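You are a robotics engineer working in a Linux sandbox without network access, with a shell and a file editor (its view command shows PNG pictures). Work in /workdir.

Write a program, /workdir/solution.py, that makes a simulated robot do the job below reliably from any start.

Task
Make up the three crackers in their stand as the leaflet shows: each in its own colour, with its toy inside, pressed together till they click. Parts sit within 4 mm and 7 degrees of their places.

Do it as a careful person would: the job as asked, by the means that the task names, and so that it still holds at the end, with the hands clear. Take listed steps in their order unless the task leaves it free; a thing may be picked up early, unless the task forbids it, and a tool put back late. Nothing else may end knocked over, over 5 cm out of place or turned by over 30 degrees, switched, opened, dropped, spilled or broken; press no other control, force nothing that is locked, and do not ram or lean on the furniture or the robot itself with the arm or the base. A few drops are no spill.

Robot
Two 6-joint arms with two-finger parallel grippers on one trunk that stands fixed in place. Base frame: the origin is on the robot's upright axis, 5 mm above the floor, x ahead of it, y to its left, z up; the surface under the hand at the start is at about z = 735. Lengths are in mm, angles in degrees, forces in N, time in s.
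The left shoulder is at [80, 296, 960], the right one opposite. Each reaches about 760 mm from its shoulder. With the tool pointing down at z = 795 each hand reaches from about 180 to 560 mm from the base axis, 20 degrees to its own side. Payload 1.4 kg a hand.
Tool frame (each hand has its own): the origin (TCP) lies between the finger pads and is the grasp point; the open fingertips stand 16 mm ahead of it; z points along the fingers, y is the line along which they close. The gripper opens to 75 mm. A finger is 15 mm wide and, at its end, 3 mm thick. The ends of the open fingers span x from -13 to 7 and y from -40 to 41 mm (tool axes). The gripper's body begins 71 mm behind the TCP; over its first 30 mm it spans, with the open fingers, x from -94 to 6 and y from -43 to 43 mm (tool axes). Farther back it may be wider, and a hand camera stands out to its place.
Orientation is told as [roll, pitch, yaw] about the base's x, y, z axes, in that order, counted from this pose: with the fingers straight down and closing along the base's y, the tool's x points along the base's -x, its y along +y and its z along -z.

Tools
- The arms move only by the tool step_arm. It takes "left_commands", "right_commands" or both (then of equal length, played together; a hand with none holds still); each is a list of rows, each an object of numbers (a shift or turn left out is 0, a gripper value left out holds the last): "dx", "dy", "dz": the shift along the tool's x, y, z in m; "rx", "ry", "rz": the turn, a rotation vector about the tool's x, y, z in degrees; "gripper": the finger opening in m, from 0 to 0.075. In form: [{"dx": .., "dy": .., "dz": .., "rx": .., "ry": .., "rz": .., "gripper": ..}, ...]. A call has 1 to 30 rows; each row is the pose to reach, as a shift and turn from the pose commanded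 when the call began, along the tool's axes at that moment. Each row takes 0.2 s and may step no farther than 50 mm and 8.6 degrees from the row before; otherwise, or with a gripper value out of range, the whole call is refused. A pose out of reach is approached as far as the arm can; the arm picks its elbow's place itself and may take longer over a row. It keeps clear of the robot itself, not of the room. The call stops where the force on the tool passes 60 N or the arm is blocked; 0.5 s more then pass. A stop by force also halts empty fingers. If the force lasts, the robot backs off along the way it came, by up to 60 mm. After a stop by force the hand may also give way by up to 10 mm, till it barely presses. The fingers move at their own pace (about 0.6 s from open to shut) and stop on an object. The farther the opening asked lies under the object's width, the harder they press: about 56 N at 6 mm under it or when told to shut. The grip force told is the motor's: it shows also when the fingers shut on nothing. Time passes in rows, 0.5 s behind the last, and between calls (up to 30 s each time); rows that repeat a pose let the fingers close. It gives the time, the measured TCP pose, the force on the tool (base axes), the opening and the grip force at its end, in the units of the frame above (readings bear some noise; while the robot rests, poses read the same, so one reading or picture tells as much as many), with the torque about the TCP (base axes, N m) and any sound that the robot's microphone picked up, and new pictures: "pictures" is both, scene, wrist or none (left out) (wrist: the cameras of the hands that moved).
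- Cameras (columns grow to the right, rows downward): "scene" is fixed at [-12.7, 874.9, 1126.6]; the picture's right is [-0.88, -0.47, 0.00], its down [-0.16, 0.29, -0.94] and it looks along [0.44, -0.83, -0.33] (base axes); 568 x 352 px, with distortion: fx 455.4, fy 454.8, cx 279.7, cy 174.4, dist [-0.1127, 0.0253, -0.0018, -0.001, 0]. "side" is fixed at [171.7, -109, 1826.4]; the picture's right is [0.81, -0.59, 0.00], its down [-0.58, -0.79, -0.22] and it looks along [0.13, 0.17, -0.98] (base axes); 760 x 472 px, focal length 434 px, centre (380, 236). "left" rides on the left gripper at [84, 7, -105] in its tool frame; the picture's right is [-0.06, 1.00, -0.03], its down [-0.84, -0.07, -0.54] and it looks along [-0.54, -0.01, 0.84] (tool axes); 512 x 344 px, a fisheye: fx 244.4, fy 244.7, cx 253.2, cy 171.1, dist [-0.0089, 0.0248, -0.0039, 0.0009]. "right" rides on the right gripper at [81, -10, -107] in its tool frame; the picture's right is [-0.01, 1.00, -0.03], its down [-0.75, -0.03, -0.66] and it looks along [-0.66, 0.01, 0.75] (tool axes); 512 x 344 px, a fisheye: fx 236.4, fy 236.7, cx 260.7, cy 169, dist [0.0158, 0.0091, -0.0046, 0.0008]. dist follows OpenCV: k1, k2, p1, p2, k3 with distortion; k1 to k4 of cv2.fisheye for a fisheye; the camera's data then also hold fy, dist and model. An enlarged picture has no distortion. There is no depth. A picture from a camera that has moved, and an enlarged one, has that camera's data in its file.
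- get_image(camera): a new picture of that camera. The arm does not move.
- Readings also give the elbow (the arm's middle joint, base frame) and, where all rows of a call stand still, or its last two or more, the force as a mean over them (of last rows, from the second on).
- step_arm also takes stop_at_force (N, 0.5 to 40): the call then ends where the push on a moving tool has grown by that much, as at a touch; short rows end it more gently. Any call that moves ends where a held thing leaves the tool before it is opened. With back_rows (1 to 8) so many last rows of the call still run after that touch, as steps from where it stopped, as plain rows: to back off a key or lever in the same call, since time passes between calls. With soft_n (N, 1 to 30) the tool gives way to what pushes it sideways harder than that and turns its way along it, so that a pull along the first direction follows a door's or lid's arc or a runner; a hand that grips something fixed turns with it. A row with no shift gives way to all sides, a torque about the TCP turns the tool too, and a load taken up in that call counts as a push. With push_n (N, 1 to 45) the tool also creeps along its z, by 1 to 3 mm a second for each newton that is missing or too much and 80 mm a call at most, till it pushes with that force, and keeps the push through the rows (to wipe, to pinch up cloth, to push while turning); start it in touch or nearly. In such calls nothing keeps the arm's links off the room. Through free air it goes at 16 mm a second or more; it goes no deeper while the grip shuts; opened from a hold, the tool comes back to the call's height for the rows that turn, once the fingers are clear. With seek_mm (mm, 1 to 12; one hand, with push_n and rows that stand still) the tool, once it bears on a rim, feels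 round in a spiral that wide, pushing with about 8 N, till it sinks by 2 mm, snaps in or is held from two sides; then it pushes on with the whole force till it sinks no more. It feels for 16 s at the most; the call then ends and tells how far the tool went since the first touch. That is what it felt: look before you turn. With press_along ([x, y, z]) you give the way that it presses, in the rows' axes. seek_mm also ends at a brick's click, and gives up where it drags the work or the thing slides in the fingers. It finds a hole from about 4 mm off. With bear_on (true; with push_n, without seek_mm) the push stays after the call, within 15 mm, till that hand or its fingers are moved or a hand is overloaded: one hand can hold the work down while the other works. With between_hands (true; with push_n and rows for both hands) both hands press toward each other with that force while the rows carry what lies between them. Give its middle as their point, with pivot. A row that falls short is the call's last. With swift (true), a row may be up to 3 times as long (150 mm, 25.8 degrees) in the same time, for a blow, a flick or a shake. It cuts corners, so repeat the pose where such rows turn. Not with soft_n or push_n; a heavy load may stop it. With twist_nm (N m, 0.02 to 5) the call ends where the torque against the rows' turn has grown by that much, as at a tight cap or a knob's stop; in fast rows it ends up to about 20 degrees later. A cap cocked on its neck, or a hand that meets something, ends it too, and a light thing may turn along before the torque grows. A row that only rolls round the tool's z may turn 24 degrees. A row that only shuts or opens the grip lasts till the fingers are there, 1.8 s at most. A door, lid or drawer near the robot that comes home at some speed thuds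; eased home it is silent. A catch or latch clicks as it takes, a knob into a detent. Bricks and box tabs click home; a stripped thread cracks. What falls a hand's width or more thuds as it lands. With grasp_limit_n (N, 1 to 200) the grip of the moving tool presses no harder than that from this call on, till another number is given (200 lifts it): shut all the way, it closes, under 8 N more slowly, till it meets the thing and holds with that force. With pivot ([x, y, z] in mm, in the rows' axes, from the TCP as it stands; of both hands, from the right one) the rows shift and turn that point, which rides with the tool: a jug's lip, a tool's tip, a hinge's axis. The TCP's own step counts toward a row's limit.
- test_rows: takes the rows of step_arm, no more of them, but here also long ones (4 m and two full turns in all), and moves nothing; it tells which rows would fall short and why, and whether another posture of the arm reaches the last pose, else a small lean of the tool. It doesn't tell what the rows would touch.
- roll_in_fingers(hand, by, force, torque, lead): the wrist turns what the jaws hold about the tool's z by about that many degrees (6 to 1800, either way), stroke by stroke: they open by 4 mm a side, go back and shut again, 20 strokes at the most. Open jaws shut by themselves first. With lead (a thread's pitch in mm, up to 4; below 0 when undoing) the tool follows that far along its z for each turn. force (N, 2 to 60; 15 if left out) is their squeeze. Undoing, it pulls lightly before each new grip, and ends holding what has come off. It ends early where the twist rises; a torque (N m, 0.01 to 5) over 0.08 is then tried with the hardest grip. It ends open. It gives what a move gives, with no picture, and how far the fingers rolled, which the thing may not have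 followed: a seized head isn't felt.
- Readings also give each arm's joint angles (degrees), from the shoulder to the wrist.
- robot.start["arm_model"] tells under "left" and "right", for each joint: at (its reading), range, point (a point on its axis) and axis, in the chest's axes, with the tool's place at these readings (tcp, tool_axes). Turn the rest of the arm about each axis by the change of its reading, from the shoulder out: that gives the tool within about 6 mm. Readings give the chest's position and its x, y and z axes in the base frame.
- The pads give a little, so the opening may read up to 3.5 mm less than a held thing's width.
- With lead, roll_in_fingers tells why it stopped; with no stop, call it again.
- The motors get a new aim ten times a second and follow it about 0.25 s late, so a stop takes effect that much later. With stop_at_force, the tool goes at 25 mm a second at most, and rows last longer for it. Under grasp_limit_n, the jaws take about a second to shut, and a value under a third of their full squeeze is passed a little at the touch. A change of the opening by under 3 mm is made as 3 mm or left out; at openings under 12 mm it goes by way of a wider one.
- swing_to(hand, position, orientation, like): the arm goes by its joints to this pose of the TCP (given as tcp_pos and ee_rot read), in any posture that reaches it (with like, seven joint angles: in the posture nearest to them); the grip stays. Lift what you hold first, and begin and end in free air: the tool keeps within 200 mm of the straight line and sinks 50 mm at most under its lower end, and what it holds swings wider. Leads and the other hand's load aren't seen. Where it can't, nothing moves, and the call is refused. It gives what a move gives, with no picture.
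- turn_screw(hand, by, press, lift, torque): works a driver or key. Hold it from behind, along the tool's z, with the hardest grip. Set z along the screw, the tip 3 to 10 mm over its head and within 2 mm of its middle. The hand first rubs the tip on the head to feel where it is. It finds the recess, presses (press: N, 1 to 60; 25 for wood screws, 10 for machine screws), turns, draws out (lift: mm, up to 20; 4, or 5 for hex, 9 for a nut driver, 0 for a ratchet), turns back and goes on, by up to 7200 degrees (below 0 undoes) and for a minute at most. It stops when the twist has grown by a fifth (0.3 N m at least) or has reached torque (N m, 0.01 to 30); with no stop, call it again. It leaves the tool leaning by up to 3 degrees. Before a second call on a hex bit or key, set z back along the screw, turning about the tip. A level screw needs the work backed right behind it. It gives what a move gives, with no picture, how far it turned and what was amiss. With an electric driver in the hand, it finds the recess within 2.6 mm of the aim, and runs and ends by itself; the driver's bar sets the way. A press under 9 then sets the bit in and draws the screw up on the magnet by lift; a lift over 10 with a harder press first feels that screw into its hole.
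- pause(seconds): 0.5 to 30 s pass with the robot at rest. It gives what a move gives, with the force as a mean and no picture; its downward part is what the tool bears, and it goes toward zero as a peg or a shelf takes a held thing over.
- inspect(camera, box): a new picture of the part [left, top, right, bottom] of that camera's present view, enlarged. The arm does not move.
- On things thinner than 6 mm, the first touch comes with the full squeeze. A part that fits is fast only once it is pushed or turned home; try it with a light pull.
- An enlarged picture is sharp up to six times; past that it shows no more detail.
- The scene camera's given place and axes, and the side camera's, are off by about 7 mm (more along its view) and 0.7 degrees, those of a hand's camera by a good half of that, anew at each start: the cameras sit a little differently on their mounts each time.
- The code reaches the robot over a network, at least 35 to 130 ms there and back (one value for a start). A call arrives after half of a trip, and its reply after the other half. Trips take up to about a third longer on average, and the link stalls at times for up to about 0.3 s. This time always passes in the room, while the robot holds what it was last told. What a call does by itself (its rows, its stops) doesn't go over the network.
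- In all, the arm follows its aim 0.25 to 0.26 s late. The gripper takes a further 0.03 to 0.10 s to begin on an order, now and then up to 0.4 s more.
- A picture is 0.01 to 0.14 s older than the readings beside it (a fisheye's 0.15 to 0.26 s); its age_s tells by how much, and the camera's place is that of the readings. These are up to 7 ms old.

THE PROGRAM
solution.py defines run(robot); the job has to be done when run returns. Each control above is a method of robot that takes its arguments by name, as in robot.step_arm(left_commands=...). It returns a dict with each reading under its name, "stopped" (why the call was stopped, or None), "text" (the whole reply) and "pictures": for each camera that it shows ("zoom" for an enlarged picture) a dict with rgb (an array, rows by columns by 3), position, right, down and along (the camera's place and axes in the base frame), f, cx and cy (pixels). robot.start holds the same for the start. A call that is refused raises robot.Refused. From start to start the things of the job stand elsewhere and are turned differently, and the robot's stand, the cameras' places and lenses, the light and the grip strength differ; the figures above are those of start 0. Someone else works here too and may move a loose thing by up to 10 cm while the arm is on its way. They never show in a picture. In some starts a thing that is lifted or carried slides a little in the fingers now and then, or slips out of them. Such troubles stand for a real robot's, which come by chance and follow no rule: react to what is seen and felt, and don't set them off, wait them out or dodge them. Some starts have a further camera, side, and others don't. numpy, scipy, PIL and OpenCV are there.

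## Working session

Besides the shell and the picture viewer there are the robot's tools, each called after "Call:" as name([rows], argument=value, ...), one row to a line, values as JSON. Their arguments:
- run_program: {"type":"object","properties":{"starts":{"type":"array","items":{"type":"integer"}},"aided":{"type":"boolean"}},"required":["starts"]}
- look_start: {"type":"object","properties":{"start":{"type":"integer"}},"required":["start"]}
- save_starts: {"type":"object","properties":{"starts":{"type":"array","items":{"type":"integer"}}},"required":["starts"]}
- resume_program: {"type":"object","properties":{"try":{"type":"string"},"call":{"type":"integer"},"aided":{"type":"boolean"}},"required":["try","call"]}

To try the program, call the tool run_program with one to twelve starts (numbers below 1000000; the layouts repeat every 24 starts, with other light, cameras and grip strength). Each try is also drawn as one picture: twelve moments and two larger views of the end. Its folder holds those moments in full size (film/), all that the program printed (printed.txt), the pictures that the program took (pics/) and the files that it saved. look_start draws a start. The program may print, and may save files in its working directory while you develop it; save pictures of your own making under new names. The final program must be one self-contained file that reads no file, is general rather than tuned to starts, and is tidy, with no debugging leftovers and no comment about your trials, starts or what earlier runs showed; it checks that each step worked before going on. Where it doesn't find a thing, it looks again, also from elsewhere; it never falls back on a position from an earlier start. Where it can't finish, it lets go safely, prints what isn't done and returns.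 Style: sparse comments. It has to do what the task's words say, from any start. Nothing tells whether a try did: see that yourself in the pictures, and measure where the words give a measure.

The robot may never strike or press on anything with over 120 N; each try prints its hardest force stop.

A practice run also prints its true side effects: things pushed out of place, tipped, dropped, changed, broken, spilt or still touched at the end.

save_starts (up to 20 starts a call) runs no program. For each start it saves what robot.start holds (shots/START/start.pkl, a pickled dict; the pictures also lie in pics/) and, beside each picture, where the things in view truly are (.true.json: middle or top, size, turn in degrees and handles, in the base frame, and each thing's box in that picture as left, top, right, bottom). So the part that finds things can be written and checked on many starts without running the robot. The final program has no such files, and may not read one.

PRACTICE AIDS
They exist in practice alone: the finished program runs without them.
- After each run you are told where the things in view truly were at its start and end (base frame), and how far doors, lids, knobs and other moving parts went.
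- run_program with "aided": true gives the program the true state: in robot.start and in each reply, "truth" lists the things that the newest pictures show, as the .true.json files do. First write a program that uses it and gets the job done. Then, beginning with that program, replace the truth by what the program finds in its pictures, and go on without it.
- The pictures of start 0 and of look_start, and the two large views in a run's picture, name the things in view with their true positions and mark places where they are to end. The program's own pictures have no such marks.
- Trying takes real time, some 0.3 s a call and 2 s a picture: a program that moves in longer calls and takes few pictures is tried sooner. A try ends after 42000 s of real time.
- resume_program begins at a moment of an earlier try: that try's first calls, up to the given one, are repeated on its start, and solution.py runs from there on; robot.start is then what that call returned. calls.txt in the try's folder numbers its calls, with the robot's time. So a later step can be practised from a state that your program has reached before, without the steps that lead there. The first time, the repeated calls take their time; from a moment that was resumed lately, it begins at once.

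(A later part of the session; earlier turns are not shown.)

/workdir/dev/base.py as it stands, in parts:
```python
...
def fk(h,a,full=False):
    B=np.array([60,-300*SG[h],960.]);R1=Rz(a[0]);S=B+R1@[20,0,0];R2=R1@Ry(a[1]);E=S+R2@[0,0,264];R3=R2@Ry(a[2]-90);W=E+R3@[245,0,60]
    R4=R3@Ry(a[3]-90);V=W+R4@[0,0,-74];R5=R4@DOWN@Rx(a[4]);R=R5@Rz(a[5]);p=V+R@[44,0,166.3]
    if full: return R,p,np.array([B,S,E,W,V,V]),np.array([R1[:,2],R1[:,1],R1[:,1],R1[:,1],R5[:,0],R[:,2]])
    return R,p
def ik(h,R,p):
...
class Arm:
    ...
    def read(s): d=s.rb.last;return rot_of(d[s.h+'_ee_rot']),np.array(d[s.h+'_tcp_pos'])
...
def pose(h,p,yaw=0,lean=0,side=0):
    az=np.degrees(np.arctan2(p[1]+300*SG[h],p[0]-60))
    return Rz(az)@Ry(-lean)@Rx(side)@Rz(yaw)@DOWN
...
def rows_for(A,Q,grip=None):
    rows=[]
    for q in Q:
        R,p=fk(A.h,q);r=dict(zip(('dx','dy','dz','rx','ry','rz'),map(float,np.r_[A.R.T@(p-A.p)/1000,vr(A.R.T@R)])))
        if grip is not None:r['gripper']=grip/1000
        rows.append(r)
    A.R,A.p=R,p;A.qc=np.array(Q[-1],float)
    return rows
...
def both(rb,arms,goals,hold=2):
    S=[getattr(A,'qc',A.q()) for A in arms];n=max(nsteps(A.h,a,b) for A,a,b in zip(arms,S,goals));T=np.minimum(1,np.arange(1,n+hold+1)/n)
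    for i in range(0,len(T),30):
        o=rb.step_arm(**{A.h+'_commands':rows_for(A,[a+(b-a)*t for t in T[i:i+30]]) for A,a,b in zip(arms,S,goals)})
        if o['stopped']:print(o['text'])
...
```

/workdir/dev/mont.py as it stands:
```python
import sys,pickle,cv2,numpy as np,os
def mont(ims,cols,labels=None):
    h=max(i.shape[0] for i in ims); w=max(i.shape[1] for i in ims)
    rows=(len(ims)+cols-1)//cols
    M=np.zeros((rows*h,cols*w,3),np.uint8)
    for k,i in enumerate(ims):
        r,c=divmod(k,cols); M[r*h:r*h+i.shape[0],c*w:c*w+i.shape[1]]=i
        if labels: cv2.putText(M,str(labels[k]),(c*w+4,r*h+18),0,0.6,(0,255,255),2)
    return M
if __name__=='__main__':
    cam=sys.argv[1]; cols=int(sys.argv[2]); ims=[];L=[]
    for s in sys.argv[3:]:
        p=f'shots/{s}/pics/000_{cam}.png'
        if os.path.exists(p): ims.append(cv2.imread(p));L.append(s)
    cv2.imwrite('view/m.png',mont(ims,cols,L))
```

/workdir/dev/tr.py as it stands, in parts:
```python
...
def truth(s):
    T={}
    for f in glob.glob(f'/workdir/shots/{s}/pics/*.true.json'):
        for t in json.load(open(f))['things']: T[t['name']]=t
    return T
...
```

```bash
cd /workdir && cat src/p2_fit.py && cat dev/base.py && cat dev/lib.py
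```

```text
# ---------------------------------------------------------------- pictures

# hue and its spread, least and most saturation
PAINTS = np.array([(357, 12, .35, 1), (140, 25, .28, 1), (218, 14, .35, 1), (43, 9, .42, 1), (35, 12, .2, .7),
                   (30, 16, .22, .9), (38, 12, .55, 1), (20, 8, .55, 1)])


def step_up(x):
    return .5 + .5 * np.tanh(x)


def likeness(rgb):
    """How well white-balanced colours match each paint, 0 to 1."""
    flat = np.ascontiguousarray(rgb, np.float32).reshape(-1, 1, 3)
    hue, saturation, value = cv2.cvtColor(flat, cv2.COLOR_RGB2HSV).transpose(2, 0, 1)
    saturation = saturation * value / (value + .04)
    centre, spread, least, most = PAINTS.T.astype(np.float32)
    off = (((hue - centre + 180) % 360 - 180) / spread) ** 2
    match = step_up((saturation - least) * 14) * step_up((most - saturation) * 14 + 2) / (1 + .3 * off * off)
    ivory = step_up((.35 - saturation) * 14) * step_up((value - .15) * 20)
    return np.hstack([match, ivory, ivory * 0]).reshape(rgb.shape[:-1] + (-1,))


class Photo:
    """An undistorted picture and the pose that it was taken from."""

    def __init__(self, picture):
        self.rgb, self.f = picture["rgb"], picture["f"]
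        self.centre = np.array([picture["cx"], picture["cy"]]) - .5
        self.R, self.p = camera_pose(picture)
        self.white = np.full(3, 180, np.float32)
        self.free = np.ones(self.rgb.shape[:2], bool)

    def project(self, points):
        v = (points - self.p) @ self.R
        return v[..., :2] / np.maximum(v[..., 2:], 1) * self.f + self.centre, v[..., 2]

    def rays(self, pixels):
        """Directions in the camera's axes."""
        v = (pixels - self.centre) / self.f
        return unit(np.concatenate([v, np.ones(v.shape[:-1] + (1,))], -1))

    def lookup(self, points):
        """Rows and columns of points, and whether the picture shows them clear of the hand."""
        pixels, depth = self.project(points)
        cells = np.round(pixels).astype(int)
        kept = np.clip(cells, 2, np.array(self.free.shape[::-1]) - 3)
        index = kept[..., 1], kept[..., 0]
        return index, (kept == cells).all(-1) & (depth > 20) & self.free[index]

    def colours(self, pixels):
        return cv2.remap(self.rgb.astype(np.float32), pixels.astype(np.float32), None, cv2.INTER_LINEAR,
                         borderMode=cv2.BORDER_REPLICATE) / self.white


def camera_pose(picture):
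    u, _, vt = np.linalg.svd(np.c_[picture["right"], picture["down"], picture["along"]])
    return u @ vt, np.array(picture["position"], float)


def screened(points, eye, things):
    """Which points are hidden from the eye by any of the things."""
    rays, lengths = unit(points - eye), norm(points - eye)
    hidden = np.zeros(len(points), bool)
    for thing in things:
        along = rays @ (thing.p - eye)
        near = np.flatnonzero((norm(eye + rays * along[:, None] - thing.p) < thing.reach + 1) & ~hidden)
        if len(near):
            depths = np.minimum(along[near, None] + np.arange(-thing.reach, thing.reach, 3), lengths[near, None] - 5)
            hidden[near] = thing.distance(eye + rays[near, None] * depths[..., None]).min(1) < .8
    return hidden


def find_edges(thing, photo, span, others):
    """Search across the expected outline. Gives its points, the directions, the offsets found and their strength."""
    points, across, behind, ahead = thing.shape.outline(thing.local(photo.p))
    points, across = thing.world(points), across @ thing.R.T
    shown = photo.lookup(points)[1] & ~screened(points, photo.p, others)
    points, across, behind, ahead = points[shown], across[shown], behind[shown], ahead[shown]
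    if not shown.any():
        return points, across, np.zeros(0), np.zeros(0)
    pixel = 1 / np.median(norm(photo.project(points + across)[0] - photo.project(points)[0]))
    step = max(.6 * pixel, span / 30)
    offsets = np.arange(-int(span / step) - 5, int(span / step) + 6) * step
    colours = photo.colours(photo.project(points[:, None] + across[:, None] * offsets[:, None])[0])
    slope = norm(ndimage.gaussian_filter1d(np.sqrt(colours + .01), 1.3, axis=1, order=1))
    match, rows = likeness(ndimage.uniform_filter1d(colours, 3, axis=1)), np.arange(len(points))
    a, b = match[rows, :, behind], match[rows, :, ahead]
    plain = np.where((behind == IVORY) | (ahead == IVORY), 0, .8)[:, None]
    a, b = np.where(behind[:, None] == AIR, 1 - plain * b, a), np.where(ahead[:, None] == AIR, 1 - plain * a, b)
    low, mid, high = slope[:, 3:-5], slope[:, 4:-4], slope[:, 5:-3]
    strength = (a[:, :-8] + .03) * (b[:, 8:] + .03) * mid ** 2 / (mid ** 2 + .02 ** 2) * (mid >= low) * (mid > high)
    best = (strength * np.exp(-.7 * (offsets[4:-4] / span) ** 2)).argmax(1)
    low, mid, high = low[rows, best], mid[rows, best], high[rows, best]
    found = offsets[best + 4] + step * np.clip(.5 * (high - low) / (2 * mid - low - high + 1e-9), -.5, .5)
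    return points, across, found, np.minimum(strength[rows, best] * 2, 1)


def fit(thing, photos, others=(), spans=(8, 5, 3, 1.5, 1), loose=(20, 20, 20, 20, 20, 20, 1e-3), noise=.15):
    """Refine a pose on its edges. loose: the spread allowed in place, turn and per cent of size.
    Gives the refined thing and the share of its visible outline that the pictures bear out."""
    thing, moved, prior = thing.at(thing.R, thing.p), np.zeros(7), 1 / np.square(loose)
    support = 0.
    for span in spans:
        points, across, found, strength = map(np.concatenate, zip(*(find_edges(thing, p, span, others) for p in photos)))
        if len(points) < 20:
            return thing, 0.
        arm = points - thing.p
        J = np.c_[across, np.radians(np.cross(arm, across)), (arm * across).sum(1) / 100]
        change = np.zeros(7)
        for scale in np.geomspace(span / 2, max(span / 8, noise), 6):
            weight = strength / (1 + ((found - J @ change) / scale) ** 2) ** 1.5 / (4 * scale) ** 2
            change = np.linalg.solve(J.T @ (J * weight[:, None]) + np.diag(prior), J.T @ (weight * found) - prior * moved)
        moved += change
        thing.p, thing.R, thing.size = thing.p + change[:3], turn(change[3:6]) @ thing.R, thing.size * (1 + change[6] / 100)
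        support = np.mean((abs(found - J @ change) < 3 * noise) & (strength > .2))
    return thing, support
import numpy as np, cv2, pickle, time, os, sys
from scipy.spatial.transform import Rotation as Rot
np.set_printoptions(precision=2,suppress=True,linewidth=170)
DOWN=np.diag([-1.,1,-1])
def rot_of(e): return Rot.from_euler('xyz',e,degrees=True).as_matrix()@DOWN
def eul_of(R): return Rot.from_matrix(R@DOWN).as_euler('xyz',degrees=True)
def rv(v): return Rot.from_rotvec(v,degrees=True).as_matrix()
def vr(R): return Rot.from_matrix(R).as_rotvec(degrees=True)
Rx=lambda a:rv([a,0,0]);Ry=lambda a:rv([0,a,0]);Rz=lambda a:rv([0,0,a])
SG={'left':-1,'right':1}
def q_in(h,q): s=SG[h];return np.array([s*q[0],q[1],q[3],q[4],s*(q[5]-90),s*q[6]])
def q_out(h,a): s=SG[h];return [s*a[0],a[1],0,a[2],a[3],90+s*a[4],s*a[5]]
def fk(h,a,full=False):
    B=np.array([60,-300*SG[h],960.]);R1=Rz(a[0]);S=B+R1@[20,0,0];R2=R1@Ry(a[1]);E=S+R2@[0,0,264];R3=R2@Ry(a[2]-90);W=E+R3@[245,0,60]
    R4=R3@Ry(a[3]-90);V=W+R4@[0,0,-74];R5=R4@DOWN@Rx(a[4]);R=R5@Rz(a[5]);p=V+R@[44,0,166.3]
    if full: return R,p,np.array([B,S,E,W,V,V]),np.array([R1[:,2],R1[:,1],R1[:,1],R1[:,1],R5[:,0],R[:,2]])
    return R,p
def ik(h,R,p):
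    V=p-R@[44,0,166.3]-[60,-300*SG[h],960.];a1=np.arctan2(V[1],V[0]);M=Rz(np.degrees(a1)).T@R
    psi=np.arctan2(M[0,2],M[2,2])%(2*np.pi);a5=-np.arcsin(M[1,2]);a6=np.arctan2(M[1,0],M[1,1])
    r=np.hypot(V[0],V[1])-20-74*np.sin(psi);z=V[2]-74*np.cos(psi);L=np.hypot(245,60);d=np.hypot(r,z)
    c=(d*d-264**2-L*L)/(2*264*L)
    if abs(c)>1: return None
    b=np.arccos(c);a2=np.arctan2(r,z)-np.arctan2(L*np.sin(b),264+L*c);a3=b+np.arctan2(60,245)
    a=np.degrees([a1,a2,a3,psi-a2-a3,a5,a6])
    if (a<[-148,-88,2,-88,-88,-118]).any() or (a>[148,118,175,88,88,118]).any(): return None
    return a
class Log:
    def __init__(s,robot): s.r=robot;s.L=[('start',{},robot.start)];s.start=robot.start;s.Refused=robot.Refused;s.last=robot.start
    def __getattr__(s,n):
        def f(**k):
            o=getattr(s.r,n)(**k);s.L.append((n,k,o))
            if 'left_tcp_pos' in o: s.last=o
            return o
        return f
    def save(s): pickle.dump([(n,k,dict(o)) for n,k,o in s.L],open('log.pkl','wb'))
class Arm:
    def __init__(s,rb,h): s.rb=rb;s.h=h;s.R,s.p=s.read()
    def read(s): d=s.rb.last;return rot_of(d[s.h+'_ee_rot']),np.array(d[s.h+'_tcp_pos'])
    def q(s): return q_in(s.h,s.rb.last[s.h+'_joint angles'])
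    def go(s,R=None,p=None,grip=None,step=30,astep=7,hold=0,n=None,**k):
        R=s.R if R is None else R;p=s.p if p is None else np.array(p,float)
        d=s.R.T@(p-s.p);w=vr(s.R.T@R);n=n or max(1,int(np.ceil(max(np.linalg.norm(d)/step,np.linalg.norm(w)/astep))))
        if n+hold>30:
            s.go(s.R@rv(w/2),(s.p+p)/2,grip,step,astep);return s.go(R,p,grip,step,astep,hold,**k)
        rows=[]
        for i in range(n+hold):
            t=min(1,(i+1)/n);r=dict(zip(('dx','dy','dz','rx','ry','rz'),map(float,np.r_[d*t/1000,w*t])))
            if grip is not None:r['gripper']=grip/1000
            rows.append(r)
        o=s.rb.step_arm(**{s.h+'_commands':rows},**k);s.R,s.p=R,p
        return o
    def show(s,tag=''):
        R,p=s.read();d=s.rb.last;qc=ik(s.h,s.R,s.p)
        print(tag,'t',d['t'],'cmd',s.p,'err',p-s.p,vr(R@s.R.T),'dq',None if qc is None else s.q()-qc,'F',d[s.h+'_wrist_force'],'gap',d[s.h+'_finger_gap'],d[s.h+'_gripper_force'],d['stopped'],d.get('sound'))
    def settle(s,R,p,n=3,**k):
        for i in range(n):
            Rr,pr=s.read();s.go(R@Rr.T@s.R,s.p+p-pr,**k)
def pose(h,p,yaw=0,lean=0,side=0):
    az=np.degrees(np.arctan2(p[1]+300*SG[h],p[0]-60))
    return Rz(az)@Ry(-lean)@Rx(side)@Rz(yaw)@DOWN
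def run(robot):
    rb=Log(robot)
    try: main(rb)
    finally: rb.save()
def camR(c):
    U,_,V=np.linalg.svd(np.c_[c['right'],c['down'],c['along']]);return U@V
def pix(c,v):
    v=np.atleast_2d(v).astype(float);K=np.array([[c['f'],0,c['cx']],[0,c.get('fy',c['f']),c['cy']],[0,0,1]])
    if c.get('model')=='fisheye': return cv2.fisheye.projectPoints(v[None],np.zeros(3),np.zeros(3),K,np.array(c['dist'],float))[0][0]
    return cv2.projectPoints(v,np.zeros(3),np.zeros(3),K,np.array(c.get('dist',[0]*5),float))[0][:,0]
def mount(rb,h):
    d=rb.start;R=rot_of(d[h+'_ee_rot']);c=d['pictures'][h];return R.T@camR(c),R.T@(c['position']-d[h+'_tcp_pos'])
def zoom(rb,cam,X,rad):
    c=rb.start['pictures'][cam]
    if cam in SG:
        Rm,pm=mount(rb,cam);Rt=rot_of(rb.last[cam+'_ee_rot']);R=Rt@Rm;p=rb.last[cam+'_tcp_pos']+Rt@pm
    else: R,p=camR(c),c['position']
    v=R.T@(np.array(X)-p);u=pix(c,v)[0];r=c['f']*rad/np.linalg.norm(v);H,W=c['rgb'].shape[:2]
    box=[int(max(0,u[0]-r)),int(max(0,u[1]-r)),int(min(W,u[0]+r)),int(min(H,u[1]+r))]
    if v[2]<0 or box[2]-box[0]<8 or box[3]-box[1]<8: return None
    return rb.inspect(camera=cam,box=box)
def save(o,name,cam='zoom'):
    if o: cv2.imwrite(name+'.png',o['pictures'][cam]['rgb'][:,:,::-1])
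def rows_for(A,Q,grip=None):
    rows=[]
    for q in Q:
        R,p=fk(A.h,q);r=dict(zip(('dx','dy','dz','rx','ry','rz'),map(float,np.r_[A.R.T@(p-A.p)/1000,vr(A.R.T@R)])))
        if grip is not None:r['gripper']=grip/1000
        rows.append(r)
    A.R,A.p=R,p;A.qc=np.array(Q[-1],float)
    return rows
def nsteps(h,a,b):
    F=[fk(h,a+(b-a)*t) for t in np.linspace(0,1,11)]
    return int(np.ceil(10*max(max(np.linalg.norm(f[1]-g[1])/45,np.linalg.norm(vr(f[0].T@g[0]))/8) for f,g in zip(F,F[1:]))+1e-6))
def both(rb,arms,goals,hold=2):
    S=[getattr(A,'qc',A.q()) for A in arms];n=max(nsteps(A.h,a,b) for A,a,b in zip(arms,S,goals));T=np.minimum(1,np.arange(1,n+hold+1)/n)
    for i in range(0,len(T),30):
        o=rb.step_arm(**{A.h+'_commands':rows_for(A,[a+(b-a)*t for t in T[i:i+30]]) for A,a,b in zip(arms,S,goals)})
        if o['stopped']:print(o['text'])
SURVEY=np.array([[26, 23, 81, 82, 33, -77],[-23, 0, 83, 84, -17, -64],[-42, 3, 123, 77, -31, 28],[-17, 31, 76, 83, -27, 64],[-16, -11, 86, 83, -4, 32],[3, -18, 129, 47, 30, 67],[41, 21, 68, 77, 26, 73]],float)
MIR=np.array([-1,1,1,1,-1,-1])
import glob,sys,pickle,os,time
for _f in sorted(glob.glob('/workdir/src/p*.py')): exec(compile(open(_f).read(),_f,'exec'))
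from mont import mont
np.set_printoptions(precision=2,suppress=True,linewidth=170)
def draw(ph,things,span=None,others=()):
    im=np.clip((ph.rgb/ph.white*.72)**.8*255,0,255).astype(np.uint8)[:,:,::-1].copy()
    im[~ph.free]=im[~ph.free]//2+[60,0,60]
    for t in things:
        P,N,d,w=find_edges(t,ph,span or 1,[o for o in others if o is not t])
        for u,k in zip(ph.project(P)[0],(w>.2)&(abs(d)<.45*(span or 1))): cv2.circle(im,tuple(np.round(u).astype(int).tolist()),1,(255,255,0) if k else (255,0,255),-1)
    return im
def show(ims,cols,sc=1,labels=None,name='m'):
    if sc!=1: ims=[cv2.resize(i,None,fx=sc,fy=sc,interpolation=cv2.INTER_AREA) for i in ims]
    cv2.imwrite(f'/workdir/view/{name}.png',mont(ims,cols,labels))
```

```bash
cd /workdir && cat dev/ba.py && cat dev/e3.py && cat dev/tr.py dev/m.py
```

```text
from base import *
import itertools, scipy.sparse as sp, scipy.sparse.linalg as spl
def rays(c,uv):
    uv=np.asarray(uv,float);x=(uv[:,0]+OFF-c['cx'])/c['f'];y=(uv[:,1]+OFF-c['cy'])/c.get('fy',c['f'])
    v=np.c_[x,y,np.ones(len(x))];return v/np.linalg.norm(v,axis=1)[:,None]
OFF=.5
def views(run):
    L=pickle.load(open(f'/workdir/runs/{run}/log.pkl','rb'));V=[];dq={'left':np.zeros(6),'right':np.zeros(6)};last=L[0][2]
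    for n,k,o in L:
        if 'left_tcp_pos' in o:
            for h in SG:
                d=q_in(h,o[h+'_joint angles'])-q_in(h,last[h+'_joint angles']);dq[h]=np.where(abs(d)>.3,np.sign(d),dq[h])
            last=o
        if n=='inspect' and k['camera'] in SG:
            h=k['camera'];c=o['pictures']['zoom'];V.append(dict(h=h,c=c,o=last,box=k['box'],dq=dq[h],q=q_in(h,last[h+'_joint angles']),R=camR(c),p=np.array(c['position'])))
    return V
def tracks(V):
    sift=cv2.SIFT_create(contrastThreshold=0.015)
    for h in SG:
        W=[v for v in V if v['h']==h]
        G=np.array([cv2.cvtColor(v['c']['rgb'],cv2.COLOR_RGB2GRAY) for v in W]);mask=cv2.erode((np.percentile(G,70,axis=0)>75).astype(np.uint8),np.ones((15,15)))
        for v,g in zip(W,G):
            k,d=sift.detectAndCompute(g,mask);v['uv']=np.array([a.pt for a in k])-.25;v['d']=np.sqrt(d/d.sum(1)[:,None]);v['r']=rays(v['c'],v['uv'])
    par={}
    def find(a):
        while par.setdefault(a,a)!=a:a=par[a]
        return a
    for i,j in itertools.combinations(range(len(V)),2):
        S=V[i]['d']@V[j]['d'].T;b=S.argmax(1);t=np.partition(S,-2,axis=1)[:,-2:];a=np.where((1-t[:,1]<.56*(1-t[:,0]))&(S.argmax(0)[b]==np.arange(len(b))))[0];b=b[a]
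        if len(a)<20:continue
        ra,rb=V[i]['r'][a],V[j]['r'][b]
        E,ok=cv2.findEssentialMat(ra[:,:2]/ra[:,2:],rb[:,:2]/rb[:,2:],np.eye(3),cv2.USAC_FAST,.999,.002)
        if ok is None or ok.sum()<15:continue
        for x,y in zip(a[ok[:,0]>0],b[ok[:,0]>0]):par[find((i,x))]=find((j,y))
    T={}
    for a in list(par):T.setdefault(find(a),[]).append(a)
    T=[t for t in T.values() if len(t)>=3 and len({a[0] for a in t})==len(t)]
    X=[];ob=[]
    for t in T:
        A=np.zeros((3,3));b=np.zeros(3)
        for i,k in t: d=V[i]['R']@V[i]['r'][k];M=np.eye(3)-np.outer(d,d);A+=M;b+=M@V[i]['p']
        x=np.linalg.solve(A,b)
        if min(((x-V[i]['p'])/np.linalg.norm(x-V[i]['p']))@V[i]['R']@V[i]['r'][k] for i,k in t)>.985 and np.linalg.eigvalsh(A)[0]>.003:
            for i,k in t:ob.append((i,len(X),*V[i]['r'][k]))
            X.append(x)
    return np.array(X),np.array(ob)
def grav(h,q):
    Rr,p,pts,ax=fk(h,q,True)
    ms=[(1.47,(pts[1]+pts[2])/2,1),(0.98,(pts[2]+pts[3])/2,2),(0.47,(pts[3]*.3+pts[4]*.7),3),(0.4,pts[4]+Rr[:,2]*35,4),(.7,pts[4]+Rr[:,2]*70,5)]
    return np.array([sum(np.cross(c-pts[j],[0,0,-9.81*m/1000])@ax[j] for m,c,k in ms if k>=j) for j in range(6)])
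def prep(V):
    M={}
    for h in SG:
        W=[v for v in V if v['h']==h];F=[fk(h,v['q']) for v in W]
        M[h]=Rot.from_matrix([f[0].T@v['R'] for f,v in zip(F,W)]).mean().as_matrix(),np.mean([f[0].T@(v['p']-f[1]) for f,v in zip(F,W)],0)
        for v in W:
            Rt=v['R']@M[h][0].T;q=ik(h,Rt,v['p']-Rt@M[h][1]);v['q0']=v['q'];v['q']=v['q'] if q is None else q;v['g']=grav(h,v['q']);v['M']=M[h]
SIG=dict(off=np.array([1,1,1,3,3,3.]),camr=np.ones(3)*.5,camp=np.ones(3)*6,sag=np.array([.3,.3,.3,1,1,1]),sg=np.ones(6)*.3,bl=np.ones(6)*.3,base=np.array([3,3,3,.5,.5,.01]),ecc=np.ones(6),gain=np.ones(6))
def unpack(x,use):
    D={};i=0
    for h in SG:
        d={k:s*0 for k,s in SIG.items()}
        for k in use:d[k]=x[i:i+len(SIG[k])];i+=len(SIG[k])
        D[h]=d
    return D
def campose(v,D):
    d=D[v['h']];R,p=fk(v['h'],v['q']+d['off']+d['sag']*v['g']+d['sg']*np.tanh(v['g']/.05)+d['bl']*v['dq']+d['gain']*np.radians(v['q']-[0,20,100,45,0,0]))
    B=np.array([60,-300*SG[v['h']],900.]);Rb=rv(d['base'][3:]);R=Rb@R;p=Rb@(p-B)+B+d['base'][:3]
    return R@rv(d['camr'])@v['M'][0],p+R@(v['M'][1]+d['camp'])
def solve(V,X,ob,use,its=14):
    ci=ob[:,0].astype(int);pi=ob[:,1].astype(int);r=ob[:,2:]
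    sig=np.concatenate([SIG[k] for k in use]*2);x=sig*0;m=len(x)//2;hi=np.array([v['h']=='right' for v in V])
    for it in range(its):
        def poses(x):
            D=unpack(x,use);a=[campose(v,D) for v in V];return np.array([b[0] for b in a]),np.array([b[1] for b in a])
        R,P=poses(x)
        if it in(0,4):
            JC=np.zeros((len(V),6,m))
            for k in range(m):
                R2,P2=poses(x+.01*np.tile(np.eye(m)[k],2));JC[:,:3,k]=Rot.from_matrix(R2@R.transpose(0,2,1)).as_rotvec()*100;JC[:,3:,k]=(P2-P)*100
        d=X[pi]-P[ci];l=np.linalg.norm(d,axis=1)[:,None];u=d/l;w=np.einsum('nij,nj->ni',R[ci],r);e=(u-w)*340
        en=np.linalg.norm(e,axis=1);sc=max(.6,20*.6**it);W=1/np.sqrt(1+(en/sc)**2)
        JX=(np.eye(3)-u[:,:,None]*u[:,None,:])/l[:,:,None]*340;JR=np.cross(w[:,None,:],np.eye(3)[None]).transpose(0,2,1)*340
        J=np.concatenate([np.concatenate([JR,-JX],2)@JC[ci],JX],2)*W[:,None,None];cols=np.c_[hi[ci][:,None]*m+np.arange(m),2*m+pi[:,None]*3+np.arange(3)]
        J=sp.csr_matrix((J.ravel(),(np.repeat(np.arange(3*len(e)),m+3),np.repeat(cols,3,0).ravel())))
        H=J.T@J;dx=-spl.spsolve((H+sp.diags(np.r_[1/sig**2,np.full(X.size,1e-5)])).tocsc(),J.T@(e*W[:,None]).ravel()+np.r_[x/sig**2,np.zeros(X.size)])
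        x=x+dx[:2*m];X=X+dx[2*m:].reshape(-1,3)
    D=unpack(x,use);print(use,'med %.3f'%np.median(en),len(X))
    for h in SG:print('  ',h,' '.join(f'{k}{D[h][k]}' for k in use))
    return D,X
if __name__=='__main__':
    A=views('004_start4')+views('005_start4');prep(A);V=[v for v in A if v['box']==[90,0,430,228]]
    print(np.std([v['q']-v['q0'] for v in V],0))
    X,ob=tracks(V);b=['off','camr','camp']
    for ex in([],['bl'],['sg'],['sag'],['sag','sg'],['sag','sg','base'],['sag','sg','gain'],['sag','sg','bl']):D,X1=solve(V,X,ob,b+ex)
    for v in A:v['R'],v['p']=campose(v,D);v.pop('d',0)
    pickle.dump((A,D,X1),open('cal4.pkl','wb'))
def main(rb):
    A=Arm(rb,'right');B=Arm(rb,'left')
    T={t['name']:np.array(t['centre']) for t in rb.start['truth']}
    for i,q in enumerate(SURVEY):
        both(rb,[B,A],[q,q*MIR])
        for h in SG: rb.inspect(camera=h,box=[90,0,430,228])
        if i==4:
            b=T['cracker board'];zoom(rb,'left' if b[1]>0 else 'right',T.get('cracker leaflet',b+[300,0,130]),260)
        if i in (1,4):
          for h in SG:
            Rm,pm=mount(rb,h);R,p=(A if h=='right' else B).read()
            ok=[]
            for n,X in T.items():
                v=Rm.T@(R.T@(X-p)-pm);u=v/v[2]
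                if abs(u[0])<.9 and -.7<u[1]<-.1 and not any(k in n for k in('board','leaf','candle')):ok.append((('cracker' in n),v[2],n))
            for _,_,n in sorted(ok)[::2][:2]:zoom(rb,h,T[n],110 if 'stand' in n else 60 if 'cracker' in n else 35)
import json,glob,pickle,os
def truth(s):
    T={}
    for f in glob.glob(f'/workdir/shots/{s}/pics/*.true.json'):
        for t in json.load(open(f))['things']: T[t['name']]=t
    return T
def start(s): return pickle.load(open(f'/workdir/shots/{s}/start.pkl','rb'))
def starts(): return sorted(int(x) for x in os.listdir('/workdir/shots') if os.path.exists(f'/workdir/shots/{x}/start.pkl'))
import sys,cv2
sys.path.insert(0,'/workdir/dev')
from mont import mont
import os
cols=int(sys.argv[1]); sc=float(sys.argv[2]); fs=sys.argv[3:]
ims=[cv2.imread(f) for f in fs]
if sc!=1: ims=[cv2.resize(i,None,fx=sc,fy=sc,interpolation=cv2.INTER_AREA if sc<1 else cv2.INTER_CUBIC) for i in ims]
cv2.imwrite('/workdir/view/m.png',mont(ims,cols,[os.path.basename(f)[:-4] for f in fs]))
```

View /workdir/start0/pics/000_scene.png

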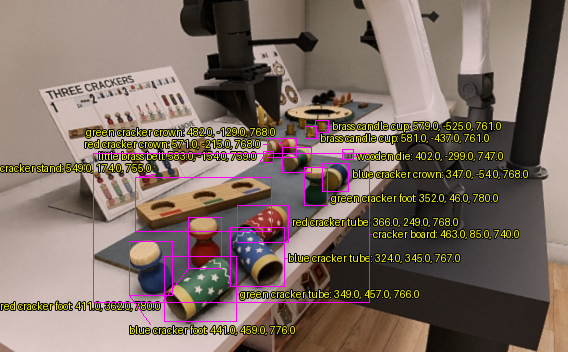

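```bash
cd /workdir && ls runs/006_start1 runs/006_start1/pics | head -50; python3 - <<'E'
import pickle
L=pickle.load(open('/workdir/runs/006_start1/log.pkl','rb'))
for t in L[0][2]['truth']: print(t)
print(L[1][2]['text'])
print(L[1][2].keys())
E
```

```text
runs/006_start1:
calls.txt
film
film.png
log.pkl
pics
printed.txt
solution.py

runs/006_start1/pics:
000_left.json
000_left.png
000_right.json
000_right.png
000_scene.json
000_scene.png
000_side.json
000_side.png
002_zoom.json
002_zoom.png
003_zoom.json
003_zoom.png
006_zoom.json
006_zoom.png
007_zoom.json
007_zoom.png
008_zoom.json
008_zoom.png
009_zoom.json
009_zoom.png
010_zoom.json
010_zoom.png
011_zoom.json
011_zoom.png
013_zoom.json
013_zoom.png
014_zoom.json
014_zoom.png
017_zoom.json
017_zoom.png
018_zoom.json
018_zoom.png
020_zoom.json
020_zoom.png
021_zoom.json
021_zoom.png
022_zoom.json
022_zoom.png
023_zoom.json
023_zoom.png
{'name': 'cracker stand', 'centre': [474.0, 64.0, 761.0], 'size': [247.0, 80.0, 19.0], 'yaw': -118.0, 'tilt': 0, 'foot_top_z': [752.0, 771.0]}
{'name': 'red cracker foot', 'centre': [592.0, 62.0, 783.0], 'size': [43.0, 43.0, 63.0], 'yaw': -142.0, 'tilt': 0, 'foot_top_z': [752.0, 814.0]}
{'name': 'wooden die', 'centre': [474.0, -276.0, 762.0], 'size': [20.0, 20.0, 20.0], 'yaw': 38.0, 'tilt': 0, 'foot_top_z': [752.0, 772.0]}
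{'name': 'green cracker foot', 'centre': [369.0, 146.0, 783.0], 'size': [43.0, 43.0, 63.0], 'yaw': 99.0, 'tilt': 0, 'foot_top_z': [752.0, 814.0]}
{'name': 'little brass bell', 'centre': [501.0, -159.0, 765.0], 'size': [24.0, 24.0, 27.0], 'yaw': -3.0, 'tilt': 0, 'foot_top_z': [752.0, 778.0]}
{'name': 'blue cracker foot', 'centre': [553.0, 300.0, 783.0], 'size': [43.0, 43.0, 63.0], 'yaw': -69.0, 'tilt': 0, 'foot_top_z': [752.0, 814.0]}
{'name': 'toy toadstool', 'centre': [370.0, -292.0, 765.0], 'size': [24.0, 24.0, 26.0], 'yaw': -137.0, 'tilt': 0, 'foot_top_z': [752.0, 777.0]}
{'name': 'red cracker tube', 'centre': [484.0, 332.0, 773.0], 'size': [43.0, 42.0, 81.0], 'yaw': -174.0, 'tilt': 90, 'foot_top_z': [752.0, 793.0]}
{'name': 'red cracker crown', 'centre': [540.0, -177.0, 773.0], 'size': [43.0, 43.0, 63.0], 'yaw': -48.0, 'tilt': 90, 'foot_top_z': [748.0, 798.0]}
{'name': 'green cracker tube', 'centre': [588.0, 379.0, 773.0], 'size': [43.0, 42.0, 81.0], 'yaw': 133.0, 'tilt': 90, 'foot_top_z': [752.0, 793.0]}
{'name': 'green cracker crown', 'centre': [398.0, -241.0, 773.0], 'size': [43.0, 43.0, 63.0], 'yaw': 68.0, 'tilt': 90, 'foot_top_z': [748.0, 798.0]}
{'name': 'blue cracker tube', 'centre': [518.0, 421.0, 764.0], 'size': [43.0, 42.0, 81.0], 'yaw': -102.0, 'tilt': 90, 'foot_top_z': [743.0, 785.0]}
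{'name': 'blue cracker crown', 'centre': [563.0, -251.0, 773.0], 'size': [43.0, 43.0, 63.0], 'yaw': -26.0, 'tilt': 90, 'foot_top_z': [748.0, 798.0]}
{'name': 'cracker board', 'centre': [465.0, 37.0, 747.0], 'size': [710.0, 276.0, 9.0], 'yaw': -96.0, 'tilt': 0, 'foot_top_z': [743.0, 752.0]}
t: 3.8
left_tcp_pos: [422.3, 336.9, 1014.1]
left_ee_rot: [-1.9, 32.7, 103.5]
left_wrist_force: [-2.6, -1.3, -0.9]
left_mean force: [-2.42, -1.57, -1.02]
left_torque: [0.05, -0.01, 0.0]
left_finger_gap: 75.1
left_gripper_force: 0.1
left_joint angles: [-25.9, 22.0, 0.0, 81.9, 81.7, 57.7, 76.5]
left_elbow: [167.1, 352.0, 1205.0]
right_tcp_pos: [423.0, -338.4, 1013.2]
right_ee_rot: [1.7, 32.4, -103.5]
right_wrist_force: [-1.5, 0.4, -1.6]
right_mean force: [-2.29, 1.27, -0.64]
right_torque: [-0.07, 0.0, 0.0]
right_finger_gap: 75.1
right_gripper_force: 0.0
right_joint angles: [-26.0, 22.4, 0.0, 81.4, 81.9, 58.0, 76.4]
right_elbow: [169.1, -353.0, 1203.9]
left joints allow a turn about the tool's z of: [200.0, -40.0]
right joints allow a turn about the tool's z of: [40.0, -200.0]
chest position: [-0.0, 0.1, 960.0]
chest axes: [[1.0, 0.0, 0.0], [0.0, 1.0, 0.0], [0.0, 0.0, 1.0]]
dict_keys(['stopped', 'text', 't', 'left_tcp_pos', 'left_ee_rot', 'left_wrist_force', 'left_mean force', 'left_torque', 'left_finger_gap', 'left_gripper_force', 'left_joint angles', 'left_elbow', 'right_tcp_pos', 'right_ee_rot', 'right_wrist_force', 'right_mean force', 'right_torque', 'right_finger_gap', 'right_gripper_force', 'right_joint angles', 'right_elbow', "left joints allow a turn about the tool's z of", "right joints allow a turn about the tool's z of", 'chest position', 'chest axes', 'truth', 'pictures'])
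```

View /workdir/dev/leafref.png

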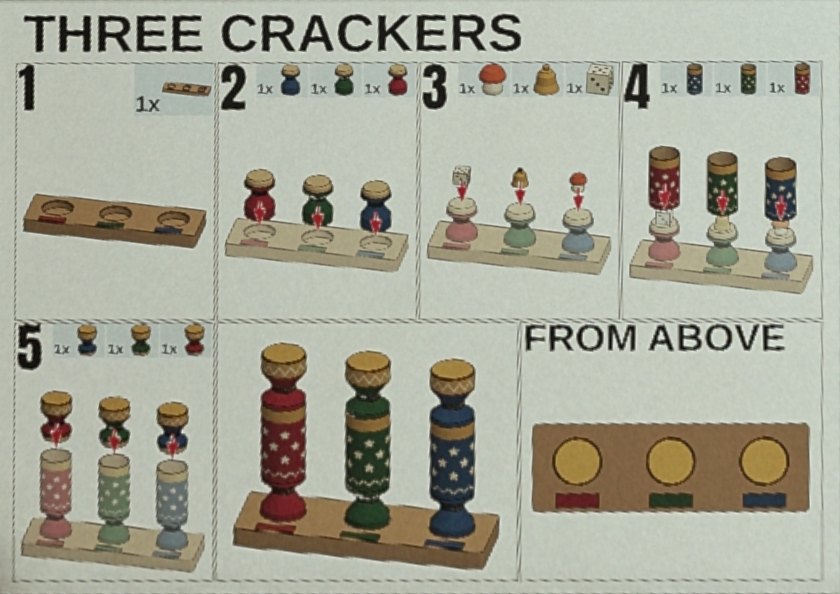

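```bash
cd /workdir/dev && python3 - <<'E'
from tr import *
for s in (4,):
    for n,t in truth(s).items(): print(n,t.get('centre'),t.get('size'),t.get('yaw'),t.get('tilt'))
E
python3 m.py 2 1 ../shots/4/pics/*side.png ../shots/4/pics/*scene.png
```

```text
cracker stand [397.0, -14.0, 758.0] [273.0, 88.0, 21.0] 32.0 0
red cracker foot [553.0, 147.0, 782.0] [47.0, 47.0, 69.0] -71.0 0
wooden die [474.0, -134.0, 759.0] [22.0, 22.0, 22.0] 171.0 0
green cracker foot [277.0, 127.0, 774.0] [47.0, 47.0, 69.0] -136.0 0
little brass bell [426.0, -149.0, 762.0] [26.0, 26.0, 29.0] -87.0 0
blue cracker foot [309.0, 274.0, 782.0] [47.0, 47.0, 69.0] 136.0 0
toy toadstool [586.0, -213.0, 762.0] [26.0, 26.0, 28.0] -69.0 0
red cracker tube [605.0, 357.0, 763.0] [47.0, 46.0, 89.0] 148.0 90
red cracker crown [451.0, -225.0, 771.0] [47.0, 47.0, 69.0] -114.0 90
green cracker tube [521.0, 239.0, 771.0] [47.0, 46.0, 89.0] 70.0 90
green cracker crown [487.0, -389.0, 762.0] [47.0, 47.0, 69.0] -83.0 90
blue cracker tube [345.0, 332.0, 771.0] [47.0, 46.0, 89.0] -99.0 90
blue cracker crown [561.0, -363.0, 762.0] [47.0, 47.0, 69.0] -82.0 90
cracker board [451.0, 45.0, 743.0] [714.0, 269.0, 9.0] -84.0 0
cracker leaflet [725.0, 111.0, 872.0] [420.0, 193.0, 265.0] -84.0 0
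```

View /workdir/view/m.png

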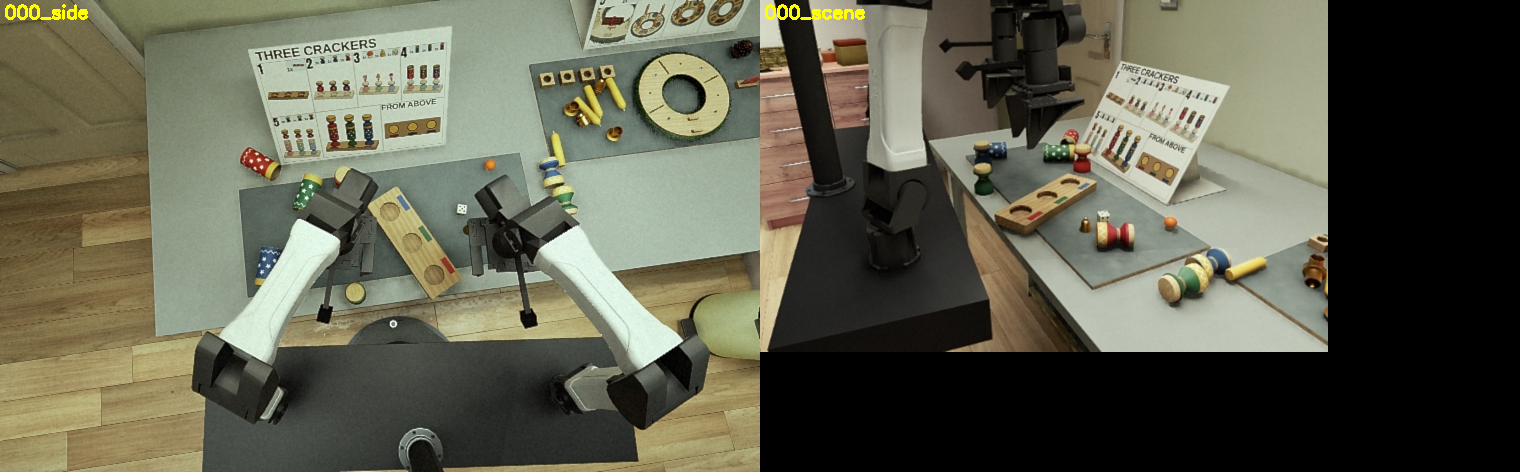

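```bash
cd /workdir/dev && cat > e4.py <<'E'
def qm(A): return ik(A.h,*A.read())
def send(A,Q,grip=None,**k):
    return A.rb.step_arm(**{A.h+'_commands':rows_for(A,Q,grip)},**k)
def main(rb):
    B=Arm(rb,'left');h='left'
    p=np.array([420,190,860.]);q=ik(h,pose(h,p,0,15),p);print(q)
    both(rb,[B],[q]);print(qm(B)-q)
    for d in [2,2.1,2.2,2.3,2.5,2.5,1.5,1,.8,.6,.4,.2,0,-.1,-.2,-.2]:
        o=send(B,[q+d],0);print(d,o['t'],qm(B)-q,'lag',q+d-qm(B),o['left_wrist_force'])
    o=rb.pause(seconds=10);print('pause',qm(B)-q)
    for lean in(0,50):
        p=np.array([430,185,830.]);R=pose(h,p,0,lean);both(rb,[B],[ik(h,R,p)])
        for z in [785,775,765,760,755,750,745,740,730,720,710,720,740,760,830]:
            p[2]=z;q=ik(h,R,p);both(rb,[B],[q]);o=rb.last
            Rr,pr,P,AX=fk(h,qm(B),True);Jz=np.cross(AX,pr+Rr[:,2]*16-P)[:,2]
            print(z,pr-[430,185,0],'dq',qm(B)-q,'F',np.round(o['left_mean force'],1),o['left_torque'],o['stopped'])
            if z==710:print('Jz',Jz)
            if o['stopped']:return
E
cat base.py e4.py > ../solution.py; sed -i 's/    finally: rb.save()/    finally: rb.save();print(" "*3000)/' base.py;cat base.py e4.py > ../solution.py
```

```text
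(no output)
```

Call:
run_program(starts=[4], aided=true)

```text
start 4: the program ran to its end; ended at 65 s after 50 calls; force stops 0; side effects: none; picture: runs/007_start4/film.png
truly, at the start (base frame, mm): cracker stand middle [397.0, -14.0, 758.0], turned 32.0 degrees; red cracker foot middle [553.0, 147.0, 782.0], turned -71.0 degrees; wooden die middle [474.0, -134.0, 759.0], turned 171.0 degrees; green cracker foot middle [277.0, 127.0, 774.0], turned -136.0 degrees; little brass bell middle [426.0, -149.0, 762.0], turned -87.0 degrees; blue cracker foot middle [309.0, 274.0, 782.0], turned 136.0 degrees; toy toadstool middle [586.0, -213.0, 762.0], turned -69.0 degrees; red cracker tube middle [605.0, 357.0, 763.0], turned 148.0 degrees; red cracker crown middle [451.0, -225.0, 771.0], turned -114.0 degrees; green cracker tube middle [521.0, 239.0, 771.0], turned 70.0 degrees; green cracker crown middle [487.0, -389.0, 762.0], turned -83.0 degrees; blue cracker tube middle [345.0, 332.0, 771.0], turned -99.0 degrees; blue cracker crown middle [561.0, -363.0, 762.0], turned -82.0 degrees; cracker board middle [451.0, 45.0, 743.0], turned -84.0 degrees; cracker leaflet middle [725.0, 111.0, 872.0], turned -84.0 degrees
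truly, at the end (base frame, mm): cracker stand middle [414.0, -11.0, 758.0], turned 30.0 degrees; red cracker foot middle [576.0, 144.0, 782.0], turned -73.0 degrees; wooden die middle [486.0, -135.0, 759.0], turned 169.0 degrees; green cracker foot middle [277.0, 127.0, 774.0], turned -136.0 degrees; little brass bell middle [437.0, -148.0, 762.0], turned -89.0 degrees; blue cracker foot middle [385.0, 285.0, 782.0], turned 140.0 degrees; toy toadstool middle [595.0, -217.0, 762.0], turned -71.0 degrees; red cracker tube middle [618.0, 355.0, 765.0], turned 152.0 degrees; red cracker crown middle [459.0, -224.0, 771.0], turned -116.0 degrees; green cracker tube middle [547.0, 236.0, 771.0], turned 68.0 degrees; green cracker crown middle [487.0, -389.0, 762.0], turned -83.0 degrees; blue cracker tube middle [375.0, 335.0, 771.0], turned -101.0 degrees; blue cracker crown middle [561.0, -363.0, 762.0], turned -81.0 degrees; cracker board middle [470.0, 45.0, 743.0], turned -86.0 degrees; cracker leaflet middle [725.0, 111.0, 872.0], turned -84.0 degrees
```

```bash
cd /workdir && sed 's/  */ /g' runs/007_start4/printed.txt
```

```text
[-16.99 23.36 103.48 38.16 -0. -0. ]
[-0.14 -0.9 -0.03 0.33 -0.24 -0.52]
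2 3.0 [1.99 1.21 2.04 1.4 1.72 1.77] lag [ 0.01 0.79 -0.04 0.6 0.28 0.23] [0.0, -0.3, 0.3]
2.1 3.8 [2.04 1.35 2.23 1.37 1.82 1.82] lag [ 0.06 0.75 -0.13 0.73 0.28 0.28] [-1.1, 0.1, 0.5]
2.2 4.6 [2.01 1.45 2.24 1.56 1.81 1.79] lag [ 0.19 0.75 -0.04 0.64 0.39 0.41] [1.0, 0.9, 0.2]
2.3 5.3 [2.04 1.61 2.18 1.87 1.95 2.12] lag [0.26 0.69 0.12 0.43 0.35 0.18] [0.9, -0.3, 1.2]
2.5 6.1 [2.24 1.9 2.43 1.94 2.13 2.13] lag [0.26 0.6 0.07 0.56 0.37 0.37] [-1.3, 0.5, -0.4]
2.5 6.9 [2.27 1.88 2.44 1.96 2.13 2.16] lag [0.23 0.62 0.06 0.54 0.37 0.34] [-0.3, -0.6, 0.6]
1.5 7.6 [1.81 1.84 2.02 1.89 1.89 1.79] lag [-0.31 -0.34 -0.52 -0.39 -0.39 -0.29] [-1.1, 0.2, -0.4]
1 8.4 [1.26 1.72 1.37 1.34 1.39 1.54] lag [-0.26 -0.72 -0.37 -0.34 -0.39 -0.54] [-0.9, 0.4, -0.5]
0.8 9.2 [1.08 1.7 1.2 1.12 1.21 1.07] lag [-0.28 -0.9 -0.4 -0.32 -0.41 -0.27] [0.7, -0.1, -1.1]
0.6 9.9 [0.9 1.67 0.78 1.07 1.12 1.09] lag [-0.3 -1.07 -0.18 -0.47 -0.52 -0.49] [-0.2, 0.7, -1.7]
0.4 10.7 [0.7 1.07 0.82 0.62 0.85 0.69] lag [-0.3 -0.67 -0.42 -0.22 -0.45 -0.29] [2.1, -0.2, 0.0]
0.2 11.5 [0.5 0.92 0.72 0.27 0.76 0.69] lag [-0.3 -0.72 -0.52 -0.07 -0.56 -0.49] [1.2, 0.5, -1.1]
0 12.2 [0.44 0.69 0.67 0.14 0.58 0.34] lag [-0.44 -0.69 -0.67 -0.14 -0.58 -0.34] [0.6, 1.4, 0.1]
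-0.1 13.0 [0.28 0.72 0.23 0.15 0.47 0.28] lag [-0.38 -0.82 -0.33 -0.25 -0.57 -0.38] [2.1, 0.6, -0.6]
-0.2 13.8 [0.02 0.68 0.18 0.04 0.21 0.03] lag [-0.22 -0.88 -0.38 -0.24 -0.41 -0.23] [1.0, 0.0, -0.9]
-0.2 14.6 [ 0.04 0.68 0.2 0.02 0.19 -0.05] lag [-0.24 -0.88 -0.4 -0.22 -0.39 -0.15] [0.1, 0.1, 0.1]
pause [ 0.04 0.68 0.2 0.02 0.19 -0.05]
785 [ 3.4 -0.1 790.5] dq [ 0.17 -0.66 -0.35 0.21 0.1 0.1 ] F [0.4 0. 0.3] [-0.01, 0.02, -0.03] None
775 [ 3.1 -0. 780.9] dq [ 0.17 -0.71 -0.35 0.36 0.1 0.1 ] F [0.9 0. 0.7] [0.01, 0.0, -0.01] None
765 [ 3.8 -0.2 771.6] dq [ 0.17 -0.86 -0.29 0.25 0.1 0.1 ] F [0.1 0.3 1.1] [-0.02, 0.02, -0.03] None
760 [ 3.1 0.1 766.1] dq [ 0.18 -0.79 -0.26 0.34 0.1 0.11] F [-0.4 0.4 0.6] [-0.02, 0.0, -0.02] None
755 [ 3.6 -0.2 762.7] dq [ 0.16 -0.98 -0.34 0.52 0.1 0.1 ] F [-0. 0.5 2.9] [-0.06, 0.0, -0.02] None
750 [ 3.7 -0.2 762.4] dq [ 0.16 -1.54 -0.52 1.26 0.1 0.1 ] F [0.4 0. 4.1] [-0.02, 0.02, 0.0] None
745 [ 3.5 -0.3 762.2] dq [ 0.14 -2.18 -0.57 1.96 0.1 0.08] F [-0.5 0.1 6. ] [-0.04, -0.03, -0.01] None
740 [ 3.5 -0.3 761.8] dq [ 0.14 -2.78 -0.66 2.64 0.1 0.08] F [-2.2 0.6 8. ] [-0.04, -0.11, 0.01] None
730 [ 3.6 -0.2 760.9] dq [ 0.16 -3.98 -0.79 3.97 0.1 0.1 ] F [-2.3 0.7 12.7] [-0.04, -0.06, -0.01] None
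720 [ 3.7 0. 760.4] dq [ 0.19 -5.29 -0.83 5.32 0.1 0.12] F [-3.6 1.2 17.3] [-0.02, -0.11, -0.03] None
710 [ 3.9 -0.1 759.6] dq [ 0.19 -6.2 -1.45 7.25 0.1 0.12] F [-4.2 1.1 21.8] [-0.05, -0.1, 0.01] None
Jz [ 0. -371.33 -172.1 42.21 0.23 -0.08]
720 [ 3.9 -0.1 760.4] dq [ 0.19 -4.89 -1.52 6.01 0.1 0.12] F [-1.8 -0. 19.4] [-0.03, -0.1, -0.01] None
740 [ 3.7 -0.3 761.7] dq [ 0.15 -2.46 -1.18 3.15 0.1 0.09] F [ 1.4 -0.3 11. ] [-0.01, -0.03, -0.01] None
760 [ 3.7 -0.2 763.3] dq [ 0.16 -0.06 -0.85 0.51 0.1 0.1 ] F [ 1.7 -0.5 3.2] [-0.02, -0.01, 0.01] None
830 [ -2.5 1.3 822.3] dq [ 0.11 0.63 0.9 -0.92 0.1 0.05] F [-0.1 0.4 -0.4] [-0.01, -0.04, -0.02] None
785 [ 24.9 2.4 823. ] dq [-0.02 -4.54 -1.5 -0.11 -2.59 2.98] F [-4.4 -0.5 28.7] [1.97, 3.83, 0.44] None
775 [ 24.4 3.5 817.3] dq [-0.38 -6.11 -1.86 2.59 -3.64 3.53] F [-8.7 -2.2 38.2] [2.67, 5.3, 0.83] None
765 [ 33.2 3.7 819.4] dq [-0.83 -7.4 -2.42 2.52 -5.13 5.94] F [-10.2 -3.3 45.6] [3.21, 6.27, 0.98] None
760 [ 34.8 5.4 819. ] dq [-0.89 -8.42 -2.56 3.57 -6.01 6.02] F [-12.3 -4.6 50.4] [3.5, 6.96, 1.38] None
755 [ 46.1 6.8 824. ] dq [-0.92 -8.27 -2.97 0.9 -7.08 8.68] F [-9.7 -3.5 48. ] [3.42, 6.69, 1.11] None
750 [ 13.6 -0.7 764.7] dq [-0.01 -0.81 0.06 -3.39 -0.81 1.37] F [-1.9 -1. 18.6] [0.06, 0.0, 0.02] None
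745 [ 15.1 -3.5 764.2] dq [-0.03 -1.63 -0.04 -2.93 -0.35 0.47] F [-1.2 0.2 4.5] [0.04, -0.01, 0.04] None
740 [ 19.8 -5. 764. ] dq [ 0.01 -1.81 -0.23 -3.87 -0.22 0.53] F [-0.9 0.1 5.2] [0.05, -0.04, 0.02] None
730 [ 23.5 -6.6 763.1] dq [-0.11 -3.45 -0.18 -3.27 -0.39 0.4 ] F [-2.6 1. 15.3] [0.68, 1.73, -0.05] None
720 [ 23.9 -5.8 761.7] dq [ 0.05 -5.93 0.2 -1.09 -0.28 0.54] F [-9.2 1. 35.5] [1.7, 4.45, 0.27] None
710 [ 25.1 -5.6 757.7] dq [-0.17 -7.72 0.27 0.91 -0.81 1.25] F [-11.4 0.8 48.2] [2.56, 6.61, 0.39] None
Jz [ 0. -406.43 -249.09 -189.54 -1.95 1.14]
720 [ 26.9 -6.3 762.1] dq [-0.22 -5.66 -0.37 -1.01 -0.87 1.32] F [-5.9 -0.9 35. ] [1.98, 5.0, 0.46] None
740 [ 25.2 -6. 764.1] dq [ 0.03 -0.81 -0.92 -5.19 -0.34 0.69] F [ 1.1 -0.7 3.9] [0.04, -0.02, 0.04] None
760 [ 8.8 -1.4 765.4] dq [ 0. 0.4 -0.35 -2.36 -0.32 0.45] F [ 0.9 -0.4 0. ] [0.01, -0.02, 0.02] None
830 [ -3.9 3.2 824.5] dq [ 0.3 0.42 0.88 -0.7 0.16 0.48] F [-0.5 -0. -1.2] [0.01, 0.0, 0.05] None
 
```

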